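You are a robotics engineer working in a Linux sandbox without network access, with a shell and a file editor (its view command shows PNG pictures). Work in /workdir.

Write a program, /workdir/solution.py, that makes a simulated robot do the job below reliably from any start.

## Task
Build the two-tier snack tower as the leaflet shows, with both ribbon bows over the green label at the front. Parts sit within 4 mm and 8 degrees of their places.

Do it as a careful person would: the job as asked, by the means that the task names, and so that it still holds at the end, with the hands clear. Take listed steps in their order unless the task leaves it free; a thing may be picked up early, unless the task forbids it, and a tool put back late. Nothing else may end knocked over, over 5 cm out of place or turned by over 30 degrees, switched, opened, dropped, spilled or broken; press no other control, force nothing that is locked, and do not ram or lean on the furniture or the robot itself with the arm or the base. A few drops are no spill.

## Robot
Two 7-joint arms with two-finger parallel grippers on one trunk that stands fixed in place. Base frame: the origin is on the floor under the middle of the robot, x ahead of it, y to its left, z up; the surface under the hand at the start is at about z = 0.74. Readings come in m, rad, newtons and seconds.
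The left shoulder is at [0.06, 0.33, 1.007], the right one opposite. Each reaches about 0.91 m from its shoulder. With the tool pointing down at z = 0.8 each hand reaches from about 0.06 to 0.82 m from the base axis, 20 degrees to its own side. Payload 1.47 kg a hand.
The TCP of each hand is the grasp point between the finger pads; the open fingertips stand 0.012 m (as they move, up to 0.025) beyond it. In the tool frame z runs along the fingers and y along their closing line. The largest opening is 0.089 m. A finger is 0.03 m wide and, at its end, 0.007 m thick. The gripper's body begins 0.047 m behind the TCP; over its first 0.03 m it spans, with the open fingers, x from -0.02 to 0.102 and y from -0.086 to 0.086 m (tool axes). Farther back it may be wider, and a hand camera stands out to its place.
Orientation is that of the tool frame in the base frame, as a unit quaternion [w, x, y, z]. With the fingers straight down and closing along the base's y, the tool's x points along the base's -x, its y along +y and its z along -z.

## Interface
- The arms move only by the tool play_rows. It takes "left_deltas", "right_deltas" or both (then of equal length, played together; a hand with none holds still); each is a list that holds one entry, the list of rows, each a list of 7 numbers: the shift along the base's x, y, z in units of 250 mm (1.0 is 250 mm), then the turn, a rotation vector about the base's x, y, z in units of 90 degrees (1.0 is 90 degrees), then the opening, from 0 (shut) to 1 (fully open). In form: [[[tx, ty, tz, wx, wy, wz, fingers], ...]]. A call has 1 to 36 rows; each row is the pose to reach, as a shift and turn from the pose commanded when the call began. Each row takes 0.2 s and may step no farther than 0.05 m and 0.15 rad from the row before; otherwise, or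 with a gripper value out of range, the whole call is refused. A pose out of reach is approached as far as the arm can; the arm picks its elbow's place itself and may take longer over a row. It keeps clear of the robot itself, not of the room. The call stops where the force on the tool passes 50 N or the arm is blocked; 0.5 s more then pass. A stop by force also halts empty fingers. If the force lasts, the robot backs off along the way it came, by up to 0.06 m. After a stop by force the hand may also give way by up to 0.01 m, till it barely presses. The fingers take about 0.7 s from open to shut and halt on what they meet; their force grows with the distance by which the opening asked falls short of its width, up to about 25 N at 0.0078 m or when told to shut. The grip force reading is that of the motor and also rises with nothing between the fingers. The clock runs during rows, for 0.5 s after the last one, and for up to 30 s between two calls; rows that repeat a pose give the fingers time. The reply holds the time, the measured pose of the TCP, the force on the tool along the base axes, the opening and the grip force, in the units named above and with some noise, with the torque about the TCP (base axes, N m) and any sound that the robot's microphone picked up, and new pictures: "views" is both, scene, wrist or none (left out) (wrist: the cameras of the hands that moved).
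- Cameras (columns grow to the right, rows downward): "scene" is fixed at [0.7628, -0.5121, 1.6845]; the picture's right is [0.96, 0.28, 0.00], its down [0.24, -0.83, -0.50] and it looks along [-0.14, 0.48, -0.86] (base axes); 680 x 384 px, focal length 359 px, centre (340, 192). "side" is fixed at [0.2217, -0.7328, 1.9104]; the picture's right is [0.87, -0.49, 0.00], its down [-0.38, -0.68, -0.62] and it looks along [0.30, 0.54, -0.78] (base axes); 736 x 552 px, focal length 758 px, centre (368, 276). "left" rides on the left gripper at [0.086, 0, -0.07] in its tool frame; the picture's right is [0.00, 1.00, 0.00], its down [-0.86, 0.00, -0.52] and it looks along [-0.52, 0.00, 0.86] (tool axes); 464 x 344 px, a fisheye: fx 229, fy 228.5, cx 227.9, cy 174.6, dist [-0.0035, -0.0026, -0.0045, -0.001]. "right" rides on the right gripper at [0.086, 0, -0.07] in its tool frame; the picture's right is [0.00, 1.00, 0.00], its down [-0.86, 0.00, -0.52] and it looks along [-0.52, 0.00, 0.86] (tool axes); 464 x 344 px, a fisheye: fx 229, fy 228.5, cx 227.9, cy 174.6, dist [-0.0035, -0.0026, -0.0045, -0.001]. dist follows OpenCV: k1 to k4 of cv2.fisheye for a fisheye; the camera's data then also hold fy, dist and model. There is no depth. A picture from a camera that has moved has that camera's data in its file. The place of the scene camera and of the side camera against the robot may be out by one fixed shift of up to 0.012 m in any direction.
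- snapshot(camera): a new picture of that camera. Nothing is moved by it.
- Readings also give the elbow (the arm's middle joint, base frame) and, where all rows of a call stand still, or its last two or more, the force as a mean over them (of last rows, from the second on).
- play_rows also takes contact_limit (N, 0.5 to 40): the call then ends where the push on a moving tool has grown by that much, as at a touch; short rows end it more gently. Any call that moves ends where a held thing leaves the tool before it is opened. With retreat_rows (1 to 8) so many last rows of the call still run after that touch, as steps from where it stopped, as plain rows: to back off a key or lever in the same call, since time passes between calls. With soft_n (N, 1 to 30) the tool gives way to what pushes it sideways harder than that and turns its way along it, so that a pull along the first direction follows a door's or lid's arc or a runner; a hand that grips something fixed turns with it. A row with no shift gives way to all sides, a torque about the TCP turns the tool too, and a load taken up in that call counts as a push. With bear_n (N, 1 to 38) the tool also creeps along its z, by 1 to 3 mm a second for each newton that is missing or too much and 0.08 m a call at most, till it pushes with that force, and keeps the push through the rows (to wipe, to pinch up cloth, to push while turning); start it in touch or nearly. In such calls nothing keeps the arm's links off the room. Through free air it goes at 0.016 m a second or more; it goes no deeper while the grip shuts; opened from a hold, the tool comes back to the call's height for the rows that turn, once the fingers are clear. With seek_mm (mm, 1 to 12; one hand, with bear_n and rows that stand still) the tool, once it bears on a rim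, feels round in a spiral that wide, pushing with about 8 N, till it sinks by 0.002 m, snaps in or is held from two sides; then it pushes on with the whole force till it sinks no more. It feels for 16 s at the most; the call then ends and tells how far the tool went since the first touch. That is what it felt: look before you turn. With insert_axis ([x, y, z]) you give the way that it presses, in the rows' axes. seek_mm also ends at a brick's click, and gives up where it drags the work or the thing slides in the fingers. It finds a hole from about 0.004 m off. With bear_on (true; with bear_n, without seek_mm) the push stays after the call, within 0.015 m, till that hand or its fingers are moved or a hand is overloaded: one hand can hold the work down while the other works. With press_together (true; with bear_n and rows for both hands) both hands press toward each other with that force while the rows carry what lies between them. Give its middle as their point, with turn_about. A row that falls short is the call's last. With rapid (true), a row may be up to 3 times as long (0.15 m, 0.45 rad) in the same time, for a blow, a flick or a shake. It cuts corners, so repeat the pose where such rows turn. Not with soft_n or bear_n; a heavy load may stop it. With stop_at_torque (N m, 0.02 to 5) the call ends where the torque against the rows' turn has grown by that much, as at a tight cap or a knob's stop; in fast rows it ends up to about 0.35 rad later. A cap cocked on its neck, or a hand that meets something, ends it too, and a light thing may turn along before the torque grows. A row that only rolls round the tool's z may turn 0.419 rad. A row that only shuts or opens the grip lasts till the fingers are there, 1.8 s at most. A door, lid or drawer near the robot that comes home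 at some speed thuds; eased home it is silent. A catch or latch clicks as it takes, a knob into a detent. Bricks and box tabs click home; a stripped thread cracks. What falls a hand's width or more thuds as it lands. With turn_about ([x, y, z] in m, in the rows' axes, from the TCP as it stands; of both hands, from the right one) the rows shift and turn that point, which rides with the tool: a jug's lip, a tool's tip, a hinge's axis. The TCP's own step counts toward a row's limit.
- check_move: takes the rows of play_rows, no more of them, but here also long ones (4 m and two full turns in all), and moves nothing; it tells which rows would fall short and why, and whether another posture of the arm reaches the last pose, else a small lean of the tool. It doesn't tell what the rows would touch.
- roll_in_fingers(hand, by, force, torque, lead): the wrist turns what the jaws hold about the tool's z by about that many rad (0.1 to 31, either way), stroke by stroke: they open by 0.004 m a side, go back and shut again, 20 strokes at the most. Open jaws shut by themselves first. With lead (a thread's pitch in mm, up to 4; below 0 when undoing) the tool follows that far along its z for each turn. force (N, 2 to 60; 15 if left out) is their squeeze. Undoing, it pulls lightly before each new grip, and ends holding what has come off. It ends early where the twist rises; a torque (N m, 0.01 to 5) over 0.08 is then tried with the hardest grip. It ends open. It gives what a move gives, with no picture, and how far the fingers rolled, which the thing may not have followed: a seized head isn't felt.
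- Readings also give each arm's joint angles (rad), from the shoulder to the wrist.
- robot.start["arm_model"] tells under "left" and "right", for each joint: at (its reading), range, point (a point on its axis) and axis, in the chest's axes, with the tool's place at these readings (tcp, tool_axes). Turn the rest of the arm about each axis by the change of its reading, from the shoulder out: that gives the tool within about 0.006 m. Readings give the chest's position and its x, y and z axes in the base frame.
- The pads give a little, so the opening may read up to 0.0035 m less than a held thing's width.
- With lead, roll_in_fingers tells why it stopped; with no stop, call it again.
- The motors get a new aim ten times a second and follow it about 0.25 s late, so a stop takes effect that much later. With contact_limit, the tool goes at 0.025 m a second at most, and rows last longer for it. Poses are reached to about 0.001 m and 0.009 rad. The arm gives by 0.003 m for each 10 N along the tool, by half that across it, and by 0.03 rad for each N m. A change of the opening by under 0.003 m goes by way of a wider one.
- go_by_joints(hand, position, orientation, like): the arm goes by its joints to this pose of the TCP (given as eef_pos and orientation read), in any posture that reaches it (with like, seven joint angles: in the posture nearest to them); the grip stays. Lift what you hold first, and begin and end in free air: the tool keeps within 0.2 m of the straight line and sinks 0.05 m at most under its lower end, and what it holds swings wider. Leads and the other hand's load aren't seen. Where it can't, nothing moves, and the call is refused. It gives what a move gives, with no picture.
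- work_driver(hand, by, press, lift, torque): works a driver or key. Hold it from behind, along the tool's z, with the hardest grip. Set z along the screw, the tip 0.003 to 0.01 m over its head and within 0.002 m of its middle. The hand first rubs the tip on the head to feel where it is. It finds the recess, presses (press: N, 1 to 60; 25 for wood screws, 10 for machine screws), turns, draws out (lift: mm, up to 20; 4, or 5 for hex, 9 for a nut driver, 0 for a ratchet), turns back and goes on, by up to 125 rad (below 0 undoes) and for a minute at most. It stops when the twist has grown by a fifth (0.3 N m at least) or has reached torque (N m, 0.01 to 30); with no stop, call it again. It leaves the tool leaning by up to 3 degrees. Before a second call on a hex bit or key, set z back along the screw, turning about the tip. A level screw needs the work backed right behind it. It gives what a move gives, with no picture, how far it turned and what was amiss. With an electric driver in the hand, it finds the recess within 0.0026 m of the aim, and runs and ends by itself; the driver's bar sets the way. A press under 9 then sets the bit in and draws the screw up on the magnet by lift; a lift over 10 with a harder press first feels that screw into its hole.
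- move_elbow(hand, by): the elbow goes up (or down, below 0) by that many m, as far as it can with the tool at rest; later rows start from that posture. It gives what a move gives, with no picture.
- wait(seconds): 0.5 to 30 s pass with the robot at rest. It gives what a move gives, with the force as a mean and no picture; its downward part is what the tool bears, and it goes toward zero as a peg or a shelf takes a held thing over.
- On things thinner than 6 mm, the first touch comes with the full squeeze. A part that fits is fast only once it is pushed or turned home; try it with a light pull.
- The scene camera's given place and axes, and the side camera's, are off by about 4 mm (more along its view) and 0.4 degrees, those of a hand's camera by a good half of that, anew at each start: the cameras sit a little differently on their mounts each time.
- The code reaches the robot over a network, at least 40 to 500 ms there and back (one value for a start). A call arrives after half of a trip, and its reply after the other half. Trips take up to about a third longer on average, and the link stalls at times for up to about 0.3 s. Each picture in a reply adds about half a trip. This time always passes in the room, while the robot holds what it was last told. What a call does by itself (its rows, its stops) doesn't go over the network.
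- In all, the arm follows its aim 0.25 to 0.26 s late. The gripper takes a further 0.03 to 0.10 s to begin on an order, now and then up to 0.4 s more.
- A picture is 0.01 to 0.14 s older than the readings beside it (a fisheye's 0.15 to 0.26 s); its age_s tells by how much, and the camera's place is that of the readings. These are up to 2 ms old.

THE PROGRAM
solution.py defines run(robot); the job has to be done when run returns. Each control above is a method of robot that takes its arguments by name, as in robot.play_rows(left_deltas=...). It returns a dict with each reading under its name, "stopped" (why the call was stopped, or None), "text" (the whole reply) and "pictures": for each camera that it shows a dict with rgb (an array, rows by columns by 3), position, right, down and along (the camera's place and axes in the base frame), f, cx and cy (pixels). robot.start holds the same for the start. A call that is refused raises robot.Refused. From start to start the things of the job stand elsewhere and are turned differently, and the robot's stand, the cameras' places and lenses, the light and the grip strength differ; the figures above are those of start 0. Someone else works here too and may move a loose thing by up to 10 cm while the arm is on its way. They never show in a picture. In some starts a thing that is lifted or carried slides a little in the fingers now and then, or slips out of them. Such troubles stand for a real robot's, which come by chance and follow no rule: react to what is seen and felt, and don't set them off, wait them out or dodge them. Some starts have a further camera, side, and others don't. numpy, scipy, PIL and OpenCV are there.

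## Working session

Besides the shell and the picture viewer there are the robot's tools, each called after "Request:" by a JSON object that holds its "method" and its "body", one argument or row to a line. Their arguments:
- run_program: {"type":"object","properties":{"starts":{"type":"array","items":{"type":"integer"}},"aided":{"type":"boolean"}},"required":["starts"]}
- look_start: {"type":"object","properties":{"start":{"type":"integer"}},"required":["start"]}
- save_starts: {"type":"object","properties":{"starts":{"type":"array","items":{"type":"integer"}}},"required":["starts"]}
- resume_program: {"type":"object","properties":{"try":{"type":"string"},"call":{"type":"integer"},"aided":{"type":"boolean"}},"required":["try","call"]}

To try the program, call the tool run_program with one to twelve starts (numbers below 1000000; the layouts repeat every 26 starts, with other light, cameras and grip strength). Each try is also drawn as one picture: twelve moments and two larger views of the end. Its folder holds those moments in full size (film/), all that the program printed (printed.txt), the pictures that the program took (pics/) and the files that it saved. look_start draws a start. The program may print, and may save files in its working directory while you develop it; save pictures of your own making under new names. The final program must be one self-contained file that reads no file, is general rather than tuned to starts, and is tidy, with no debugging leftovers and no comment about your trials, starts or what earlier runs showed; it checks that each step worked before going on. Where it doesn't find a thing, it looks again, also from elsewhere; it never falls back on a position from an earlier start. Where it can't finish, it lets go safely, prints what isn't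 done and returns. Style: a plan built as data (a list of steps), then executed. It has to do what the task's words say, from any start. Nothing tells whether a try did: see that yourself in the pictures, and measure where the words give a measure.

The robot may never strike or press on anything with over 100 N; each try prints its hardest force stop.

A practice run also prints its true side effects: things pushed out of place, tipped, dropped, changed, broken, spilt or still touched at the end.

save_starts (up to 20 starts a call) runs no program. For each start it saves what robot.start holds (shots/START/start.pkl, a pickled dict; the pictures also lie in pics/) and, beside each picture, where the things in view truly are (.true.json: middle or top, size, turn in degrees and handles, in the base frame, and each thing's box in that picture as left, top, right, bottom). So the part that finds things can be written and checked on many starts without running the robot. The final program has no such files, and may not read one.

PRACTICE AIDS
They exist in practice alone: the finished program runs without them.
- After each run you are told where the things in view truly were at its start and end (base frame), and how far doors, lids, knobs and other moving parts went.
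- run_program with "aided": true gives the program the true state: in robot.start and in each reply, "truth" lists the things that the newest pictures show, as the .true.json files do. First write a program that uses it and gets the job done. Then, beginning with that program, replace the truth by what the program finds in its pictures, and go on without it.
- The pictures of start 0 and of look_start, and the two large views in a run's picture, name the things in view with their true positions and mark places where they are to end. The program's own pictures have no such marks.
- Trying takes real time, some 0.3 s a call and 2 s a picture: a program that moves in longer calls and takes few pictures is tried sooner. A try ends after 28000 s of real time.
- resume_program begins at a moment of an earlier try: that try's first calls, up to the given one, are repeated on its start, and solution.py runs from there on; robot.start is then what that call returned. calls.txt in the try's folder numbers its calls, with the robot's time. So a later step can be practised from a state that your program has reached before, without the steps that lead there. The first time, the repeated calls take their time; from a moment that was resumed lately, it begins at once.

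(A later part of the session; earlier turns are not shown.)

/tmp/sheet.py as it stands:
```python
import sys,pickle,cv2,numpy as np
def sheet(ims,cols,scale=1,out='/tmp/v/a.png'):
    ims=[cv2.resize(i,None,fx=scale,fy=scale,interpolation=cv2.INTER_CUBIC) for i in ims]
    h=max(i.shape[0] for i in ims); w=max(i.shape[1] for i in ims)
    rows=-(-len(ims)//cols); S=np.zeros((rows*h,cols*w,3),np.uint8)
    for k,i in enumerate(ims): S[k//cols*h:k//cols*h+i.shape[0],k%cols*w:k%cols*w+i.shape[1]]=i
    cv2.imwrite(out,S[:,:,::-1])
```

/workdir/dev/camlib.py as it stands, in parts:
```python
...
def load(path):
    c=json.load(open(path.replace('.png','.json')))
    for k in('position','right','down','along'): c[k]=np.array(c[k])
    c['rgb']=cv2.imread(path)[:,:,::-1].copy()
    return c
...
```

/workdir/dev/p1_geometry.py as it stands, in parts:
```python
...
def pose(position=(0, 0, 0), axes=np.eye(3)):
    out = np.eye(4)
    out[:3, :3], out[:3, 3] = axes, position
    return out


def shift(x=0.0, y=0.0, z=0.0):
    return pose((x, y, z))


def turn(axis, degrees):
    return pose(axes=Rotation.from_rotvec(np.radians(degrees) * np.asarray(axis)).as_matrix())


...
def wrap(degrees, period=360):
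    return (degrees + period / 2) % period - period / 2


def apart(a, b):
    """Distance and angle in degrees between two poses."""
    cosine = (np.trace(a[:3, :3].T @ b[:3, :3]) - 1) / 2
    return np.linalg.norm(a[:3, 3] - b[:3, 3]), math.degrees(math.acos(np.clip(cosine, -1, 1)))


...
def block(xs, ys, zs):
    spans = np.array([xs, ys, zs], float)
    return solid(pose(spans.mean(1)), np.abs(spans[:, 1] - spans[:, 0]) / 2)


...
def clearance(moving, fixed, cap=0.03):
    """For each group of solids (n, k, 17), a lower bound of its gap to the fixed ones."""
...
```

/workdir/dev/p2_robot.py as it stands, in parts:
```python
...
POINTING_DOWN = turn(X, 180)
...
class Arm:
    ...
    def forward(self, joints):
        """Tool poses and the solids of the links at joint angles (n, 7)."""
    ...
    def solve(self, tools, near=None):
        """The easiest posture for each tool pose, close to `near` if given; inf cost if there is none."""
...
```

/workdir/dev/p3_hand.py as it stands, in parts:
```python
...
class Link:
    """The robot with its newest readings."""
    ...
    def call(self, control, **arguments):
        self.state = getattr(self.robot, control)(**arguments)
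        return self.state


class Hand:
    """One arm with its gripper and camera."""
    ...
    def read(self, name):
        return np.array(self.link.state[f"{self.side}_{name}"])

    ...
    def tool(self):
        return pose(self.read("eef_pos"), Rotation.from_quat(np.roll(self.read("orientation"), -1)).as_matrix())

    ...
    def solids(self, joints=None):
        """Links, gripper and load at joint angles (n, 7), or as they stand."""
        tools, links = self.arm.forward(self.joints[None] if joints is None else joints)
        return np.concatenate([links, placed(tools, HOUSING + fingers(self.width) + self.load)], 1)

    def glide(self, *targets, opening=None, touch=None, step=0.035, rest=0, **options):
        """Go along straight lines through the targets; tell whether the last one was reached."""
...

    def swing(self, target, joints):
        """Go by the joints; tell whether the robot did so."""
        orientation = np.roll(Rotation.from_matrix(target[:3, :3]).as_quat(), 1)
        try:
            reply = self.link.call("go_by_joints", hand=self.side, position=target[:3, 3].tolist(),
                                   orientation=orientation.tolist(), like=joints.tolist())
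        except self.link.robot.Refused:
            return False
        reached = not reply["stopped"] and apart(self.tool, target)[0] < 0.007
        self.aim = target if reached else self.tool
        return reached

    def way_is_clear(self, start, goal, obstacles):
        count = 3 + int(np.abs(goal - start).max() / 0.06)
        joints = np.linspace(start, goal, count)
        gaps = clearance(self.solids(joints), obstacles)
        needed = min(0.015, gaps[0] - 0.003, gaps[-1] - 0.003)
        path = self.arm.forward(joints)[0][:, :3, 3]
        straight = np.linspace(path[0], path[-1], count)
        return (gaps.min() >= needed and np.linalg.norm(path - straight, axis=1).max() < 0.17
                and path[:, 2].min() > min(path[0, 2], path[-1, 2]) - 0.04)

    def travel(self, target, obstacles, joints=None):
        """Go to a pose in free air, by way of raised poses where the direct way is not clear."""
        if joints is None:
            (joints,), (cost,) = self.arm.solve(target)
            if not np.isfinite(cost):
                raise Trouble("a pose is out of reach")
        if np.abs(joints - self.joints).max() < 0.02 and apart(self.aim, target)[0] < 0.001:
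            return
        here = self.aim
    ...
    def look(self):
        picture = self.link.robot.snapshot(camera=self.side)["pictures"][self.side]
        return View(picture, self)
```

View /tmp/v/a.png

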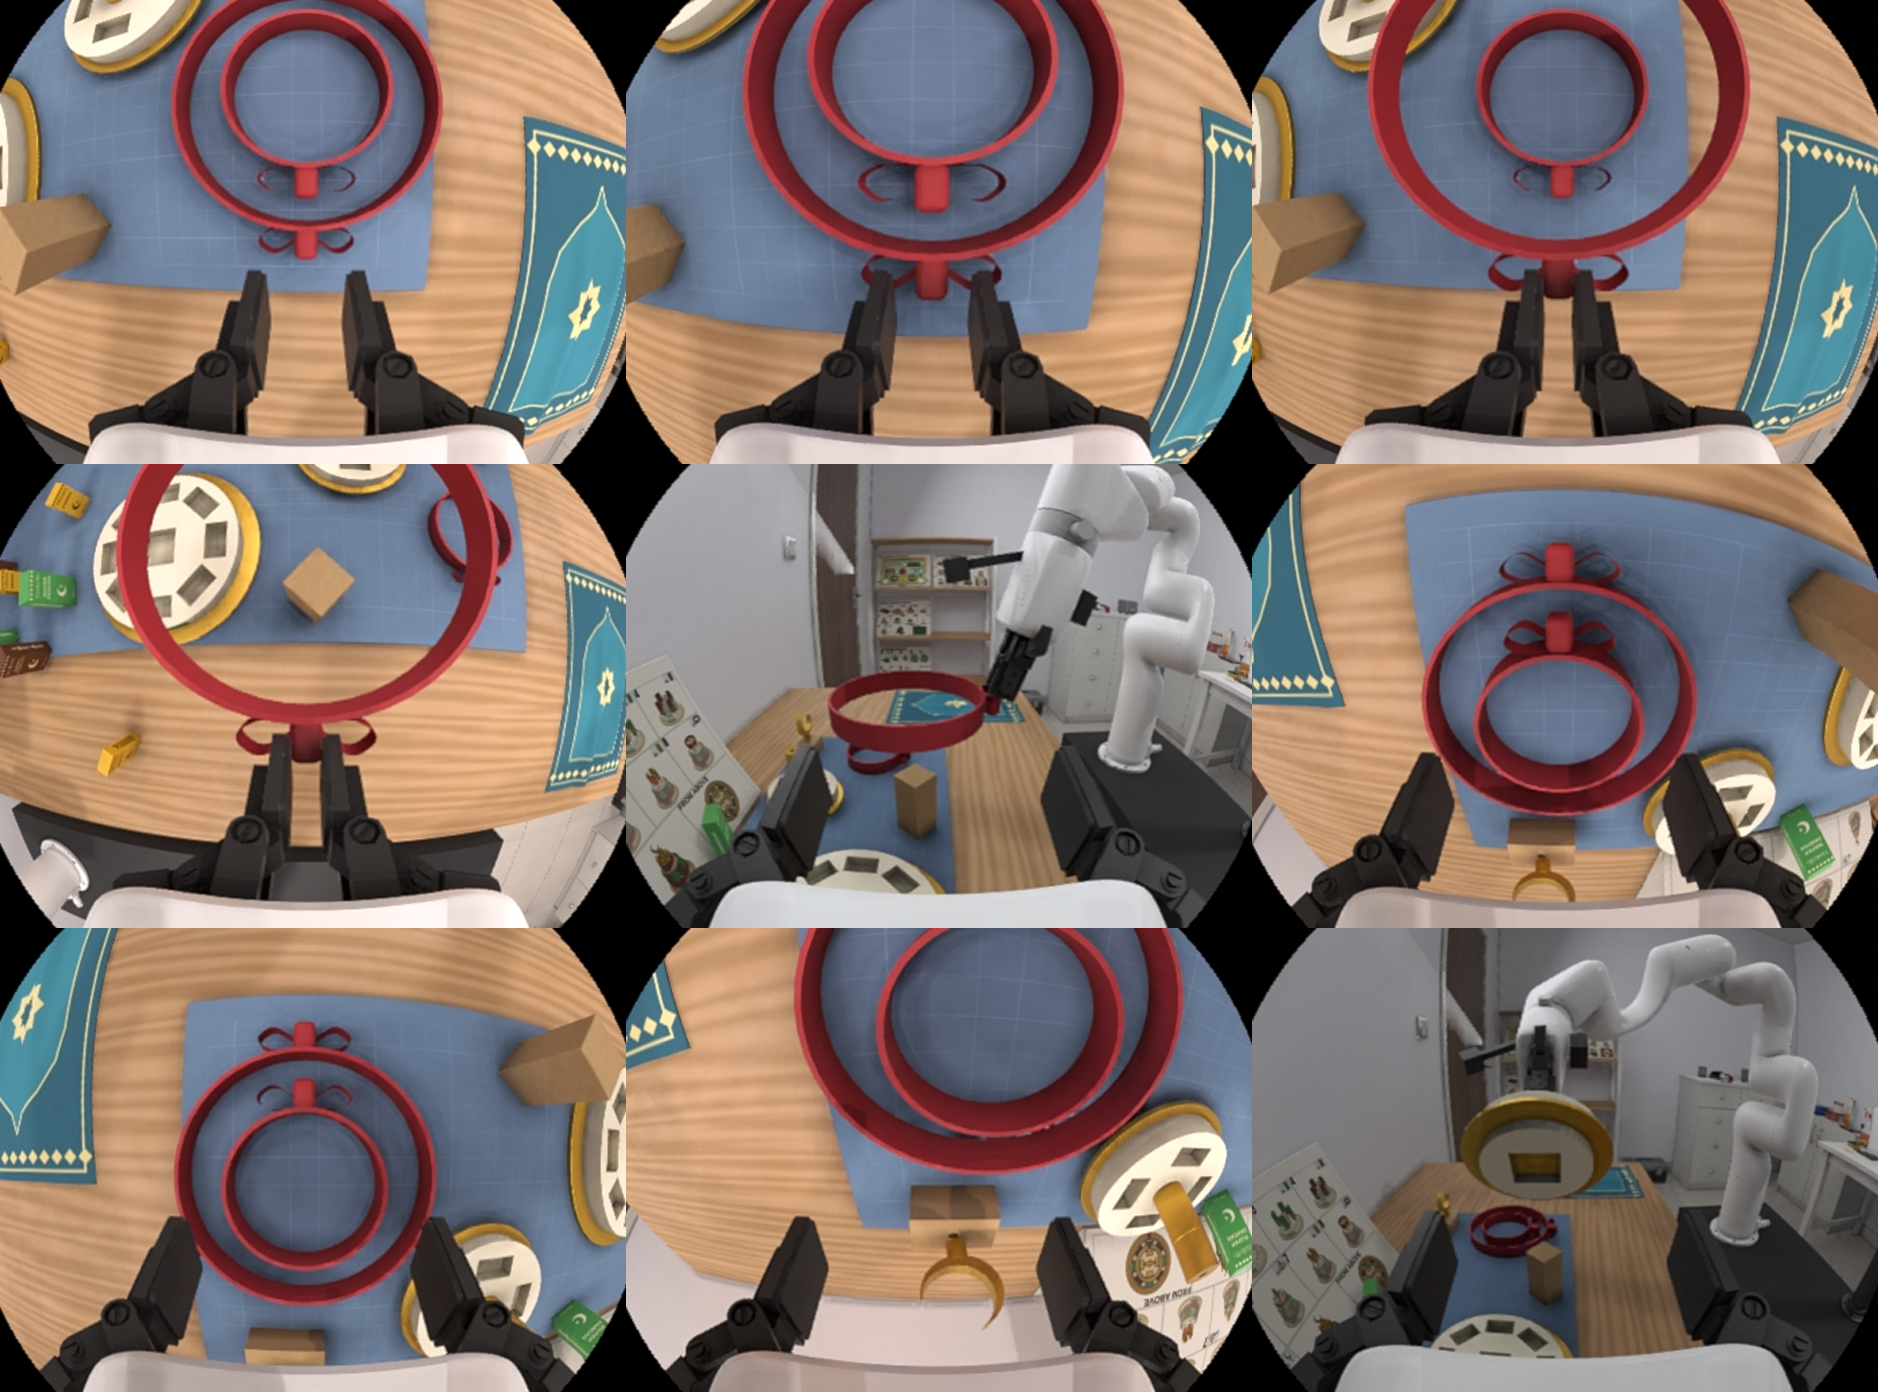

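```bash
cd /workdir; cat > /tmp/exp1.py <<'E'

import pickle
class View:
    def __init__(s,p,h): s.p=p
def run(robot):
    np.set_printoptions(precision=4,suppress=True)
    link=Link(robot); H={s:Hand(link,s) for s in('left','right')}
    T={t['name']:t for t in robot.start['truth']}
    r,l=H['right'],H['left']; base=np.array(T['tower base']['centre'])
    h=np.array(T['large ribbon hoop']['centre'])+[.0095,0,0]
    def ob(h): return H['left' if h=='right' else 'right'].solids()[0]
    def rep(t): print(t,r.tool[:3,3],r.width,r.read('force'),link.state['stopped'] and link.state['stopped'][:150],[x for x in link.state['text'].split('\n') if 'sound' in x or 'heard' in x])
    def snap(h,n): pickle.dump((h.look().p,r.tool),open(n+'.pkl','wb'))
    up=lambda t,d: shift(z=d)@t
    l.travel(l.home,ob('left'))
    if abs(base[0]-.564)<.002 and abs(base[1]-.008)<.002:
        g=pose((h[0]-.108,h[1],.749+.003+.024))@POINTING_DOWN
        r.travel(up(g,.06),ob('right')); r.glide(opening=0)
        for rr,y in((.150,0),(.110,0),(.110,.017),(.110,.024),(.110,.034),(.110,.044),(.116,.017),(.12,.0),(.124,0)):
            g=pose((h[0]-rr,h[1]+y,.749+.024))@POINTING_DOWN
            r.glide(up(g,.035),rest=2); r.glide(up(g,-.012),touch=2,step=.003); rep(f'probe {rr} {y}')
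            if y==.024: snap(r,'loop')
            r.glide(up(r.aim,.015))
        snap(r,'after')
        g=pose((h[0]-.108,h[1],.749+.003+.024))@POINTING_DOWN
        r.glide(up(g,.035),opening=.022,rest=2); r.glide(g,touch=3); rep('knot'); snap(r,'knotA'); r.glide(opening=0); rep('knot shut'); g=r.aim; r.glide(up(g,.08)); snap(r,'knotB')
        return
    def side(n):
        t=pose((.48,.13,r.tool[2,3]-.06))@turn(Z,-90)@turn(Y,-100)@POINTING_DOWN
        try: l.travel(t,[]); snap(l,n)
        except Trouble as e: print(e)
    c=T['card column']; g=pose(c['centre'])@turn(Z,wrap(c['yaw'],90))@shift(z=.042)@POINTING_DOWN
    r.travel(up(g,.07),ob('right')); r.glide(opening=.058); r.glide(g,step=.015,rest=2); r.glide(opening=0); rep('col'); r.glide(up(g,.08))
    print(T['tower base'])
    B=pose((base[0],base[1],.781))@turn(Z,wrap(T['tower base']['yaw'],90))
    p=B@shift(z=.089)@POINTING_DOWN
    r.travel(up(p,.04),ob('right')); r.glide(up(p,.004),step=.01,rest=2); r.glide(); r.glide(up(p,-.04),touch=4); rep('in'); r.glide(opening=.055); r.glide(up(p,.06))
    t=np.array(T['upper tier']['centre']); print(T['upper tier']); g=pose((t[0],t[1],.841))@turn(Z,wrap(T['upper tier']['yaw'],90))@POINTING_DOWN
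    r.travel(up(g,.06),ob('right')); r.glide(opening=.045); r.glide(g,step=.015,rest=2); r.glide(opening=0); rep('tier'); r.glide(up(g,.13)); snap(r,'tierB')
    r.travel(pose((.48,-.08,1.08))@POINTING_DOWN,[]); side('tierside'); l.travel(l.home,[])
    p=B@shift(z=.857-.781+.092)@POINTING_DOWN
    r.travel(up(p,.04),ob('right')); r.glide(up(p,.004),step=.01,rest=2); r.glide(); snap(r,'tierC'); r.glide(up(p,-.04),touch=4); rep('tier on'); top=r.tool[2,3]+.008; r.glide(opening=.045); r.glide(up(p,.05)); snap(r,'tierD')
    g=pose((h[0]+.1345,h[1]-.0145,.816))@turn(Z,-90)@POINTING_DOWN
    r.travel(up(g,.08),ob('right')); r.glide(opening=.035); snap(r,'topA'); r.glide(g,touch=3); rep('top'); r.glide(opening=0); rep('top shut'); snap(r,'topB'); r.glide(up(r.aim,.1)); snap(r,'topC')
    r.travel(pose((.48,-.03,1.05))@POINTING_DOWN,[]); side('topside')
    r.glide(r.aim@turn(Z,60)); snap(l,'topside2')
    print([ (t['name'],t['centre'],t['size'],t['yaw'],t['tilt']) for t in robot.snapshot(camera='scene')['truth'] if t['name'][:3] in('car','upp','lar','sma','cre','tow')])
E
cd dev; cat p1_geometry.py p2_robot.py p3_hand.py /tmp/exp1.py > ../solution.py; cd ..; python3 - <<'E'
import json,glob
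for s in range(26):
    f=sorted(glob.glob(f'shots/{s}/pics/*scene.true.json'))[0]
    T=json.load(open(f)); T=T if isinstance(T,list) else T.get('things',T)
    print(s,[(t['name'][:8],t['centre'],t['yaw']) for t in T if t['name'][:3] in('car','tow','upp')])
E
```

```text
0 [('tower ba', [0.564, 0.008, 0.765], -90.0), ('card col', [0.504, -0.159, 0.796], 47.0), ('upper ti', [0.69, -0.2, 0.799], -90.0)]
1 [('tower ba', [0.663, 0.056, 0.765], 178.0), ('card col', [0.498, -0.122, 0.796], 28.0), ('upper ti', [0.69, -0.15, 0.799], -90.0)]
2 [('tower ba', [0.595, -0.16, 0.765], -90.0), ('card col', [0.469, -0.335, 0.796], 88.0), ('upper ti', [0.69, -0.35, 0.799], -90.0)]
3 [('tower ba', [0.591, -0.05, 0.765], -90.0), ('card col', [0.491, -0.23, 0.796], -5.0), ('upper ti', [0.687, -0.239, 0.799], -90.0)]
4 [('tower ba', [0.595, 0.04, 0.765], -90.0), ('card col', [0.468, -0.139, 0.796], -12.0), ('upper ti', [0.69, -0.15, 0.799], -90.0)]
5 [('tower ba', [0.475, 0.078, 0.765], 66.0), ('card col', [0.468, -0.135, 0.796], 135.0), ('upper ti', [0.69, -0.15, 0.799], -90.0)]
6 [('tower ba', [0.595, -0.06, 0.765], -90.0), ('card col', [0.562, -0.209, 0.796], -40.0), ('upper ti', [0.69, -0.25, 0.799], -90.0)]
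7 [('tower ba', [0.595, -0.01, 0.765], -90.0), ('card col', [0.503, -0.177, 0.796], -168.0), ('upper ti', [0.69, -0.2, 0.799], -90.0)]
8 [('tower ba', [0.645, -0.01, 0.765], -90.0), ('card col', [0.471, -0.106, 0.787], -151.0), ('upper ti', [0.74, -0.2, 0.799], -90.0)]
9 [('tower ba', [0.595, 0.04, 0.765], -90.0), ('card col', [0.385, 0.213, 0.76], 75.0), ('upper ti', [0.69, -0.15, 0.799], -90.0)]
10 [('tower ba', [0.595, -0.06, 0.765], -90.0), ('card col', [0.577, -0.263, 0.796], 10.0), ('upper ti', [0.69, -0.25, 0.799], -90.0)]
11 [('tower ba', [0.643, 0.041, 0.765], 179.0), ('card col', [0.488, -0.153, 0.796], -13.0), ('upper ti', [0.69, -0.15, 0.799], -90.0)]
12 [('tower ba', [0.636, 0.036, 0.765], 179.0), ('card col', [0.477, 0.018, 0.796], 56.0), ('upper ti', [0.685, -0.154, 0.799], -90.0)]
13 [('tower ba', [0.595, -0.01, 0.765], -90.0), ('card col', [0.511, -0.205, 0.796], -54.0), ('upper ti', [0.69, -0.2, 0.799], -90.0)]
14 [('tower ba', [0.595, 0.04, 0.765], -90.0), ('card col', [0.416, 0.006, 0.787], -95.0), ('upper ti', [0.69, -0.15, 0.799], -90.0)]
15 [('tower ba', [0.595, 0.14, 0.765], -90.0), ('card col', [0.385, 0.046, 0.76], -113.0), ('upper ti', [0.69, -0.05, 0.799], -90.0)]
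16 [('tower ba', [0.595, -0.06, 0.765], -90.0), ('card col', [0.381, -0.187, 0.76], 14.0), ('upper ti', [0.69, -0.25, 0.799], -90.0)]
17 [('tower ba', [0.645, 0.04, 0.765], -90.0), ('card col', [0.542, -0.117, 0.796], 171.0), ('upper ti', [0.74, -0.15, 0.799], -90.0)]
18 [('tower ba', [0.595, -0.06, 0.765], -90.0), ('card col', [0.504, -0.223, 0.796], -89.0), ('upper ti', [0.69, -0.25, 0.799], -90.0)]
19 [('tower ba', [0.491, -0.186, 0.765], 5.0), ('card col', [0.739, -0.133, 0.796], 161.0), ('upper ti', [0.687, -0.262, 0.799], -90.0)]
20 [('tower ba', [0.595, -0.06, 0.765], -90.0), ('card col', [0.38, -0.186, 0.76], 1.0), ('upper ti', [0.69, -0.25, 0.799], -90.0)]
21 [('tower ba', [0.595, 0.04, 0.765], -90.0), ('card col', [0.752, -0.008, 0.796], 81.0), ('upper ti', [0.69, -0.15, 0.799], -90.0)]
22 [('tower ba', [0.595, 0.04, 0.765], -90.0), ('card col', [0.927, -0.26, 0.787], 151.0), ('upper ti', [0.69, -0.15, 0.799], -90.0)]
23 [('tower ba', [0.565, 0.001, 0.765], -83.0), ('card col', [0.626, -0.202, 0.796], -25.0), ('upper ti', [0.74, -0.2, 0.799], -90.0)]
24 [('tower ba', [0.698, -0.042, 0.765], -180.0), ('card col', [0.569, -0.277, 0.796], 145.0), ('upper ti', [0.74, -0.3, 0.799], -90.0)]
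25 [('tower ba', [0.595, 0.04, 0.765], -90.0), ('card col', [0.475, -0.155, 0.796], 160.0), ('upper ti', [0.69, -0.15, 0.799], -90.0)]
```

Request:
{"method": "run_program", "body": {
  "starts": [0,7],
  "aided": true
}}

```text
start 0: the program ran to its end; ended at 57 s after 38 calls; force stops 0; side effects: none; picture: runs/009_start0/film.png
truly, at the start (base frame, m): tower base middle [0.564, 0.008, 0.765], turned -90.0 degrees; pandan wafer pack middle [0.772, 0.279, 0.795], turned -174.0 degrees; chocolate wafer pack middle [0.459, 0.226, 0.795], turned -43.0 degrees; pandan wafer pack middle [0.539, 0.165, 0.795], turned -174.0 degrees; chocolate wafer pack middle [0.729, 0.337, 0.795], turned -132.0 degrees; pandan wafer pack middle [0.75, -0.05, 0.795], turned -63.0 degrees; chocolate wafer pack middle [0.601, 0.326, 0.795], turned 176.0 degrees; pandan wafer pack middle [0.488, 0.314, 0.795], turned 128.0 degrees; chocolate wafer pack middle [0.844, 0.248, 0.786], turned 34.0 degrees; toffee bar middle [0.571, 0.268, 0.784], turned 11.0 degrees; toffee bar middle [0.411, 0.42, 0.775], turned -76.0 degrees; toffee bar middle [0.334, 0.076, 0.775], turned 148.0 degrees; toffee bar middle [0.665, 0.161, 0.784], turned 156.0 degrees; card column middle [0.504, -0.159, 0.796], turned 47.0 degrees; upper tier middle [0.69, -0.2, 0.799], turned -90.0 degrees; large ribbon hoop middle [0.58, -0.34, 0.762], turned -90.0 degrees
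truly, at the end (base frame, m): tower base middle [0.564, 0.008, 0.765], turned -90.0 degrees; pandan wafer pack middle [0.772, 0.279, 0.795], turned -174.0 degrees; chocolate wafer pack middle [0.459, 0.226, 0.795], turned -43.0 degrees; pandan wafer pack middle [0.539, 0.165, 0.795], turned -174.0 degrees; chocolate wafer pack middle [0.729, 0.337, 0.795], turned -131.0 degrees; pandan wafer pack middle [0.75, -0.05, 0.795], turned -63.0 degrees; chocolate wafer pack middle [0.601, 0.326, 0.795], turned 176.0 degrees; pandan wafer pack middle [0.488, 0.314, 0.795], turned 128.0 degrees; chocolate wafer pack middle [0.844, 0.248, 0.786], turned 34.0 degrees; toffee bar middle [0.571, 0.268, 0.784], turned 11.0 degrees; toffee bar middle [0.411, 0.42, 0.775], turned -76.0 degrees; toffee bar middle [0.334, 0.076, 0.775], turned 148.0 degrees; toffee bar middle [0.665, 0.161, 0.784], turned 156.0 degrees; card column middle [0.504, -0.159, 0.796], turned 47.0 degrees; upper tier middle [0.69, -0.2, 0.799], turned -90.0 degrees; large ribbon hoop middle [0.582, -0.336, 0.762], turned -87.0 degrees
probe 0.15 0 [ 0.4395 -0.3399  0.7644] 0.0 [0.1 0.8 0.1] stopped in row 16 (right hand): the force on the tool changed by as much as was asked; the commanded pose now lies on the row's line, as far along as  []
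probe 0.11 0 [ 0.4795 -0.3404  0.7972] 0.0 [-0.5 -0.1  0.4] stopped in row 6 (right hand): the force on the tool changed by as much as was asked; the commanded pose now lies on the row's line, as far along as t []
probe 0.11 0.017 [ 0.4798 -0.3225  0.7979] 0.0 [ 1.4 -0.9 -0.5] stopped in row 5 (right hand): the force on the tool changed by as much as was asked; the commanded pose now lies on the row's line, as far along as t []
probe 0.11 0.024 [ 0.4791 -0.3164  0.798 ] 0.0 [ 0.4 -0.2  0.8] stopped in row 5 (right hand): the force on the tool changed by as much as was asked; the commanded pose now lies on the row's line, as far along as t []
probe 0.11 0.034 [ 0.4801 -0.3062  0.7962] 0.0 [0.5 0.5 0.2] stopped in row 6 (right hand): the force on the tool changed by as much as was asked; the commanded pose now lies on the row's line, as far along as t []
probe 0.11 0.044 [ 0.4791 -0.2956  0.7733] 0.0 [ 0.6  0.6 -0.5] stopped in row 13 (right hand): the force on the tool changed by as much as was asked; the commanded pose now lies on the row's line, as far along as  []
probe 0.116 0.017 [ 0.4732 -0.3215  0.7735] 0.0 [ 0.3  0.2 -0.2] stopped in row 14 (right hand): the force on the tool changed by as much as was asked; the commanded pose now lies on the row's line, as far along as  []
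probe 0.12 0.0 [ 0.4693 -0.3413  0.7734] 0.0 [-0.3  0.5  1.2] stopped in row 13 (right hand): the force on the tool changed by as much as was asked; the commanded pose now lies on the row's line, as far along as  []
probe 0.124 0 [ 0.4652 -0.3405  0.7734] 0.0 [-0.3  0.5  0.8] stopped in row 14 (right hand): the force on the tool changed by as much as was asked; the commanded pose now lies on the row's line, as far along as  []
knot [ 0.482  -0.3399  0.7978] 0.0221 [-0.8  0.1  1.3] stopped in row 2 (right hand): the force on the tool changed by as much as was asked; the commanded pose now lies on the row's line, as far along as t []
knot shut [ 0.482  -0.34    0.7977] 0.0 [ 0.  -0.3  0. ] None []

start 7: the program ran to its end; ended at 64 s after 39 calls; force stops 0; side effects: st topper is still touched; picture: runs/009_start7/film.png
truly, at the start (base frame, m): tower base middle [0.595, -0.01, 0.765], turned -90.0 degrees; pandan wafer pack middle [0.733, 0.098, 0.795], turned -90.0 degrees; chocolate wafer pack middle [0.584, 0.306, 0.795], turned 180.0 degrees; pandan wafer pack middle [0.75, 0.483, 0.786], turned 116.0 degrees; chocolate wafer pack middle [0.649, 0.234, 0.795], turned 131.0 degrees; pandan wafer pack middle [0.601, 0.181, 0.795], turned -12.0 degrees; chocolate wafer pack middle [0.655, 0.465, 0.786], turned -155.0 degrees; pandan wafer pack middle [0.505, 0.205, 0.795], turned 130.0 degrees; chocolate wafer pack middle [0.833, 0.355, 0.751], turned -87.0 degrees; toffee bar middle [0.505, 0.312, 0.784], turned 49.0 degrees; toffee bar middle [0.474, 0.382, 0.784], turned -156.0 degrees; toffee bar middle [0.648, 0.348, 0.784], turned -55.0 degrees; toffee bar middle [0.606, 0.248, 0.784], turned 96.0 degrees; card column middle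 [0.503, -0.177, 0.796], turned -168.0 degrees; upper tier middle [0.69, -0.2, 0.799], turned -90.0 degrees; large ribbon hoop middle [0.581, -0.34, 0.762], turned -90.0 degrees
truly, at the end (base frame, m): tower base middle [0.595, -0.01, 0.765], turned -90.0 degrees; pandan wafer pack middle [0.733, 0.098, 0.795], turned -90.0 degrees; chocolate wafer pack middle [0.584, 0.306, 0.795], turned 180.0 degrees; pandan wafer pack middle [0.75, 0.483, 0.786], turned 116.0 degrees; chocolate wafer pack middle [0.649, 0.234, 0.795], turned 131.0 degrees; pandan wafer pack middle [0.601, 0.181, 0.795], turned -12.0 degrees; chocolate wafer pack middle [0.655, 0.465, 0.786], turned -155.0 degrees; pandan wafer pack middle [0.505, 0.205, 0.795], turned 130.0 degrees; chocolate wafer pack middle [0.833, 0.355, 0.751], turned -87.0 degrees; toffee bar middle [0.505, 0.312, 0.784], turned 49.0 degrees; toffee bar middle [0.474, 0.382, 0.784], turned -156.0 degrees; toffee bar middle [0.648, 0.348, 0.784], turned -55.0 degrees; toffee bar middle [0.606, 0.248, 0.784], turned 96.0 degrees; card column middle [0.595, -0.009, 0.81], turned -180.0 degrees; upper tier middle [0.595, -0.009, 0.897], turned -90.0 degrees; large ribbon hoop middle [0.581, -0.34, 0.762], turned -90.0 degrees
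col [ 0.5035 -0.177   0.8379] 0.0399 [-0.2  0.   0.4] None []
{'name': 'tower base', 'centre': [0.595, -0.01, 0.765], 'size': [0.216, 0.216, 0.032], 'yaw': -90.0, 'tilt': 0, 'foot_top_z': [0.749, 0.781]}
in [ 0.5947 -0.0092  0.8517] 0.0399 [-0.4  0.2  0.8] stopped in row 2 (right hand): the force on the tool changed by as much as was asked; the commanded pose now lies on the row's line, as far along as t []
{'name': 'upper tier', 'centre': [0.69, -0.2, 0.799], 'size': [0.132, 0.132, 0.1], 'yaw': -90.0, 'tilt': 0, 'foot_top_z': [0.749, 0.849]}
tier [ 0.6901 -0.1999  0.8413] 0.0259 [ 0.8  0.4 -0.1] None []
the left arm found no free way
tier on [ 0.5957 -0.0095  0.9389] 0.0259 [ 0.4  0.4 -0.1] stopped in row 1 (right hand): the force on the tool changed by as much as was asked; the commanded pose now lies on the row's line, as far along as t []
top [ 0.7242 -0.357   0.8168] 0.035 [0.1 0.3 0.1] None []
top shut [ 0.7243 -0.3569  0.817 ] 0.0137 [-0.6  0.5 -0.2] None []
the left arm found no free way
[('tower base', [0.595, -0.01, 0.765], [0.216, 0.216, 0.032], -90.0, 0), ('card column', [0.595, -0.009, 0.81], [0.04, 0.04, 0.094], -180.0, 0), ('upper tier', [0.595, -0.009, 0.897], [0.132, 0.132, 0.1], -90.0, 0), ('large ribbon hoop', [0.581, -0.34, 0.762], [0.171, 0.19, 0.026], -90.0, 0)]
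```

```bash
cd /workdir; python3 - <<'E'
import sys;sys.path.insert(0,'/tmp')
from sheet import *
ims=[]
for n in('0/loop','0/knotA','7/tierB','7/tierC','7/tierD','7/topA','7/topB','7/topC'):
    p=pickle.load(open(f'runs/009_start{n}.pkl','rb'))
    ims.append(p[0]['rgb']); print(n,p[1][:3,3])
sheet(ims,3,1.35)
E
cat runs/009_start7/calls.txt | cut -c1-200 | tail -22
cat > dev/env.py <<'E'
import glob,pickle,sys,os,json
_src=''.join(open(f).read() for f in sorted(glob.glob('/workdir/dev/p[0-9]*_*.py')))
open('/tmp/_all.py','w').write(_src)
exec(compile(_src,'/tmp/_all.py','exec'))
np.set_printoptions(precision=4,suppress=True,linewidth=160)
sys.path.insert(0,'/tmp')
def start_of(s): return pickle.load(open(f'/workdir/shots/{s}/start.pkl','rb'))
E
cd dev; python3 - <<'E'
from env import *
st=start_of(7)
class R: start=st
l=Hand(Link(R),'left')
t=pose((.48,.13,1.02))@turn(Z,-90)@turn(Y,-100)@POINTING_DOWN
q,c=l.arm.solve([l.home,t]); print(q,c)
j=np.linspace(q[0],q[1],20); print(l.arm.forward(j)[0][:,:3,3])
E
```

```text
0/loop [ 0.4791 -0.3164  0.798 ]
0/knotA [ 0.482  -0.3399  0.7978]
7/tierB [ 0.6889 -0.2011  0.9691]
7/tierC [ 0.5952 -0.0097  0.9534]
7/tierD [ 0.5932 -0.0126  0.9984]
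7/topA [ 0.7251 -0.3546  0.8965]
7/topB [ 0.7243 -0.3569  0.817 ]
7/topC [ 0.7248 -0.3567  0.9155]
18 32.4 s snapshot
19 35.0 s go_by_joints
20 36.6 s go_by_joints
21 39.3 s play_rows
22 40.3 s play_rows
23 40.6 s snapshot
24 42.5 s play_rows
25 43.7 s play_rows
26 45.1 s play_rows
27 45.4 s snapshot
28 47.7 s go_by_joints
29 48.9 s play_rows
30 49.2 s snapshot
31 53.3 s play_rows
32 54.7 s play_rows
33 55.0 s snapshot
34 57.3 s play_rows
35 57.6 s snapshot
36 60.5 s go_by_joints
37 63.0 s play_rows
38 63.3 s snapshot
39 63.8 s snapshot
[[ 0.     -0.8902 -0.      2.5647 -0.      1.4671 -0.    ]
 [-0.4013  0.7927  0.3814  1.9489 -1.7231 -1.5407  0.4675]] [0.     0.7903]
[[0.2902 0.3301 1.0269]
 [0.3374 0.3515 1.0338]
 [0.3842 0.3681 1.0428]
 [0.4301 0.3782 1.0525]
 [0.4748 0.381  1.0616]
 [0.5174 0.376  1.0687]
 [0.5566 0.3632 1.0728]
 [0.5913 0.3434 1.0732]
 [0.62   0.3176 1.0699]
 [0.6416 0.2874 1.0633]
 [0.655  0.2543 1.0541]
 [0.6599 0.2205 1.0435]
 [0.6561 0.1878 1.0327]
 [0.6441 0.1582 1.0232]
 [0.625  0.1337 1.0158]
 [0.6002 0.1157 1.0113]
 [0.5714 0.1057 1.01  ]
 [0.5405 0.1044 1.0116]
 [0.5094 0.1126 1.0153]
 [0.48   0.13   1.02  ]]
```

View /tmp/v/a.png

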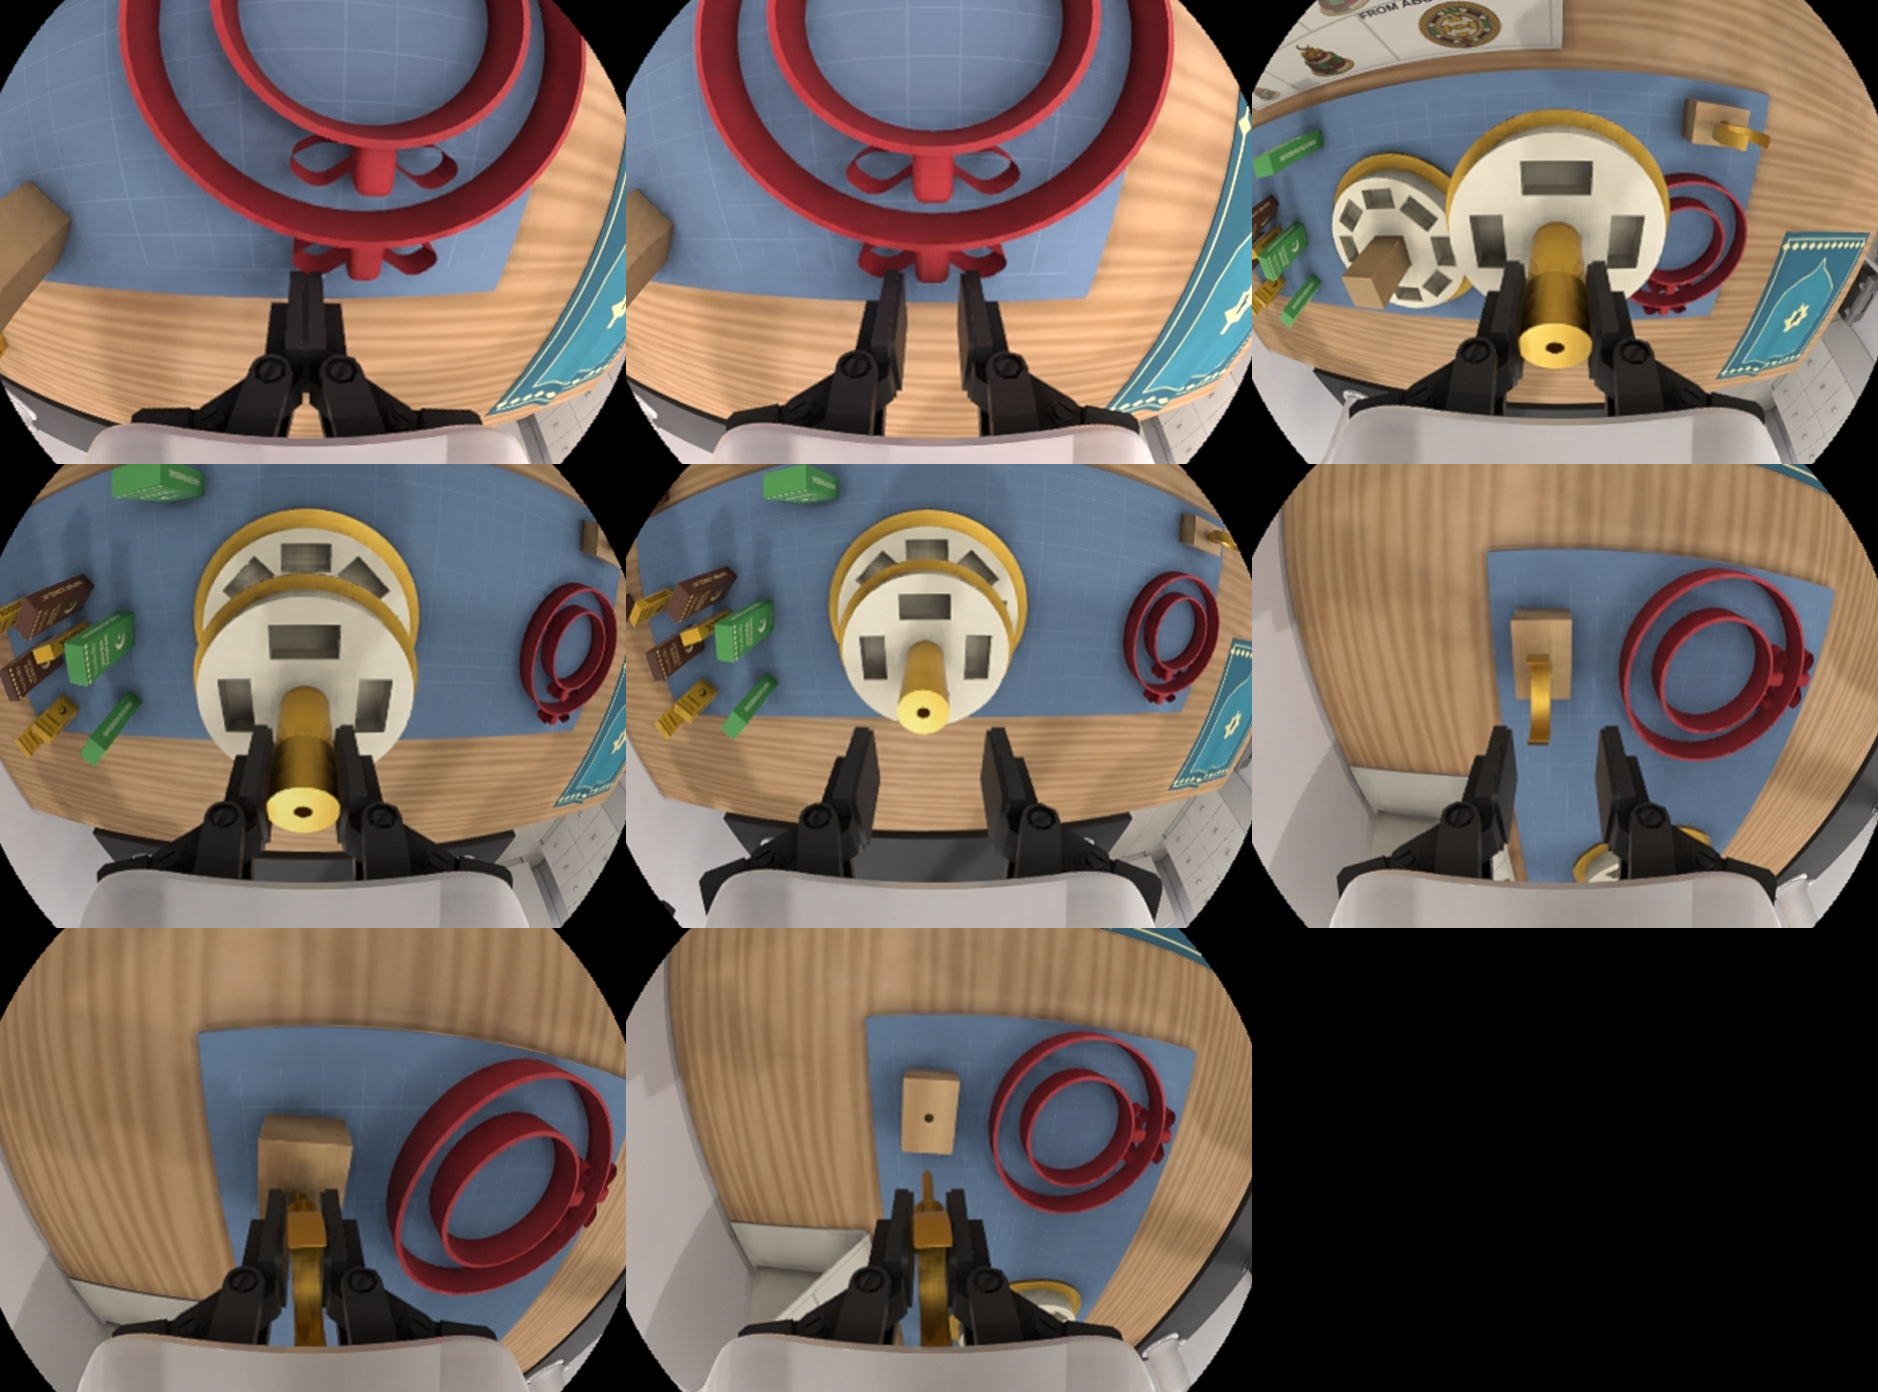

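```bash
cd /workdir/dev; python3 - <<'E'
s=open('p3_hand.py').read()
a=s.index('    def swing('); b=s.index('    def travel(')
s=s[:a]+'''    def swing(self, target, joints):
        """Go by the joints, in halves where the tool would bulge; tell whether the robot did so."""
        postures = np.linspace(self.joints, joints, 11)
        tools = self.arm.forward(postures)[0]
        path = tools[:, :3, 3]
        if (np.linalg.norm(path - np.linspace(path[0], path[-1], 11), axis=1).max() > 0.17
                or path[:, 2].min() < min(path[0, 2], path[-1, 2]) - 0.04):
            return self.swing(tools[5], postures[5]) and self.swing(target, joints)
        orientation = np.roll(Rotation.from_matrix(target[:3, :3]).as_quat(), 1)
        try:
            reply = self.link.call("go_by_joints", hand=self.side, position=target[:3, 3].tolist(),
                                   orientation=orientation.tolist(), like=joints.tolist())
        except self.link.robot.Refused as refusal:
            print(refusal)
            return False
        reached = not reply["stopped"] and apart(self.tool, target)[0] < 0.007
        self.aim = target if reached else self.tool
        return reached

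    def way_is_clear(self, start, goal, obstacles):
        joints = np.linspace(start, goal, 3 + int(np.abs(goal - start).max() / 0.06))
        gaps = clearance(self.solids(joints), obstacles)
        return gaps.min() >= min(0.015, gaps[0] - 0.003, gaps[-1] - 0.003)

'''+s[b:]
open('p3_hand.py','w').write(s)
E
cat > /tmp/exp2.py <<'E'

import pickle
class View:
    def __init__(s,p,h): s.p=p
def run(robot):
    np.set_printoptions(precision=4,suppress=True)
    link=Link(robot); H={s:Hand(link,s) for s in('left','right')}
    T={t['name']:t for t in robot.start['truth']}
    r,l=H['right'],H['left']; base=np.array(T['tower base']['centre'])
    h=np.array(T['large ribbon hoop']['centre'])+[.0095,0,0]
    floor=[block((0,1),(-1,1),(.5,.87))]
    def ob(h): return np.vstack([floor,H['left' if h=='right' else 'right'].solids()[0]])
    def rep(t,r=r): print(t,link.state['clock'],r.tool[:3,3],r.width,r.read('force'),link.state['stopped'] and link.state['stopped'][:250],[x for x in link.state['text'].split('\n') if 'sound' in x or 'heard' in x])
    def snap(h,n): pickle.dump((h.look().p,r.tool),open(n+'.pkl','wb'))
    up=lambda t,d: shift(z=d)@t
    l.travel(l.home,ob('left'))
    def side(n,dz=.06,y=.13,x=.48):
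        t=pose((x,y,r.tool[2,3]-dz))@turn(Z,-90)@turn(Y,-110)@POINTING_DOWN
        try: l.travel(t,floor); snap(l,n)
        except Trouble as e: print(e)
    if abs(base[0]-.564)<.002 and abs(base[1]-.008)<.002:
        g=pose((h[0]-.101,h[1],.749+.007))@turn(Y,-15)@shift(z=.021)@POINTING_DOWN
        r.travel(up(g,.07),ob('right')); r.glide(opening=.074); snap(r,'bowA'); r.glide(up(g,.03),rest=2); r.glide(g,touch=3); rep('bow'); snap(r,'bowB'); r.glide(opening=0); rep('shut'); snap(r,'bowC'); r.glide(up(g,.08)); rep('lifted'); snap(r,'bowD')
        r.travel(pose((.42,-.05,1.08))@turn(Y,-15)@POINTING_DOWN,ob('right')); snap(r,'bowE'); side('bowside',.07); l.travel(l.home,floor)
        r.travel(up(g,.07),ob('right')); snap(r,'bowF'); r.glide(up(g,.008)); r.glide(up(g,-.004),touch=3); rep('down'); r.glide(opening=.074); r.glide(up(g,.08))
        return
    if abs(base[1]+.01)<.002:
        g=pose((h[0]+.1365,h[1]-.0145,.816))@turn(Z,-90)@POINTING_DOWN
        r.travel(up(g,.08),ob('right')); r.glide(opening=.035);  r.glide(g,touch=3); r.glide(opening=0); rep('top shut'); r.glide(up(r.aim,.1)); snap(r,'topC')
        r.travel(pose((.48,.02,1.08))@POINTING_DOWN,floor); side('topside',.07)
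        r.glide(r.aim@turn(Z,60)); snap(l,'topside2'); r.glide(r.aim@turn(Z,-105)); snap(l,'topside3'); l.travel(l.home,floor)
        r.travel(up(g,.08),ob('right')); r.glide(up(g,.035),rest=2); r.glide(up(g,-.004),touch=3); rep('topdown'); r.glide(opening=.035); r.glide(up(g,.08))
        t=np.array(T['upper tier']['centre']); g=pose((t[0],t[1],.841))@POINTING_DOWN
        r.travel(up(g,.06),ob('right')); r.glide(opening=.045); r.glide(g,step=.015,rest=2); r.glide(opening=0); rep('tier'); r.glide(up(g,.13))
        r.travel(pose((.48,-.03,1.1))@POINTING_DOWN,floor); side('tierside',.15);  side('tierside2',.19); l.travel(l.home,floor)
        r.travel(up(g,.08),ob('right')); r.glide(up(g,.005),rest=2); r.glide(up(g,-.004),touch=3); r.glide(opening=.045); r.glide(up(g,.08))
        return
    r.travel(r.home,ob('right'))
    def pick(name,across,w,ht):
        c=min((t for t in robot.start['truth'] if t['name']==name and abs(t['size'][2]-ht)<.002 and t['centre'][0]<.7 and (name,*t['centre']) not in used),key=lambda t:np.linalg.norm(np.array(t['centre'])-base)); used.append((name,*c['centre']))
        print(c)
        g=pose(c['centre'])@turn(Z,wrap(c['yaw']+across,180))@shift(z=ht/2+.004)@POINTING_DOWN
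        l.travel(up(g,.07),ob('left')); l.glide(opening=w+.014); l.glide(g,step=.015,rest=2); l.glide(opening=0); rep('held',l); l.glide(up(g,.11)); snap(l,'held%d'%len(used))
    used=[]
    for k,(a,off) in enumerate(((90,(0,0)),(135,(.002,.002)),(45,(-.0015,0)))):
        pick('pandan wafer pack',0,.022,.092)
        p=pose((base[0],base[1],.781))@turn(Z,a-90)@shift(off[0],.066+off[1],.096)@POINTING_DOWN
        l.travel(up(p,.04),ob('left')); l.glide(up(p,.004),step=.01,rest=2); l.glide(); snap(l,f'over{k}'); l.glide(up(p,-.04),touch=4); rep('in',l)
        if l.tool[2,3]>p[2,3]-.01:
            l.glide(bear_n=8,seek_mm=4); rep('seek',l); print(link.state['text']); print(l.tool[:3,3]-p[:3,3])
        l.glide(opening=.034); l.glide(up(p,.05))
    pick('toffee bar',0,.016,.07)
    t=np.array(T['upper tier']['centre']); p=pose((t[0],t[1]+.0365,.777+.074))@POINTING_DOWN
    l.travel(up(p,.09),ob('left')); l.glide(up(p,.006),step=.01,rest=2); l.glide(); snap(l,'overT'); l.glide(up(p,-.04),touch=4); rep('in',l); l.glide(opening=.025); l.glide(up(p,.09))
E
cat p1_geometry.py p2_robot.py p3_hand.py /tmp/exp2.py > ../solution.py
```

```text
(no output)
```

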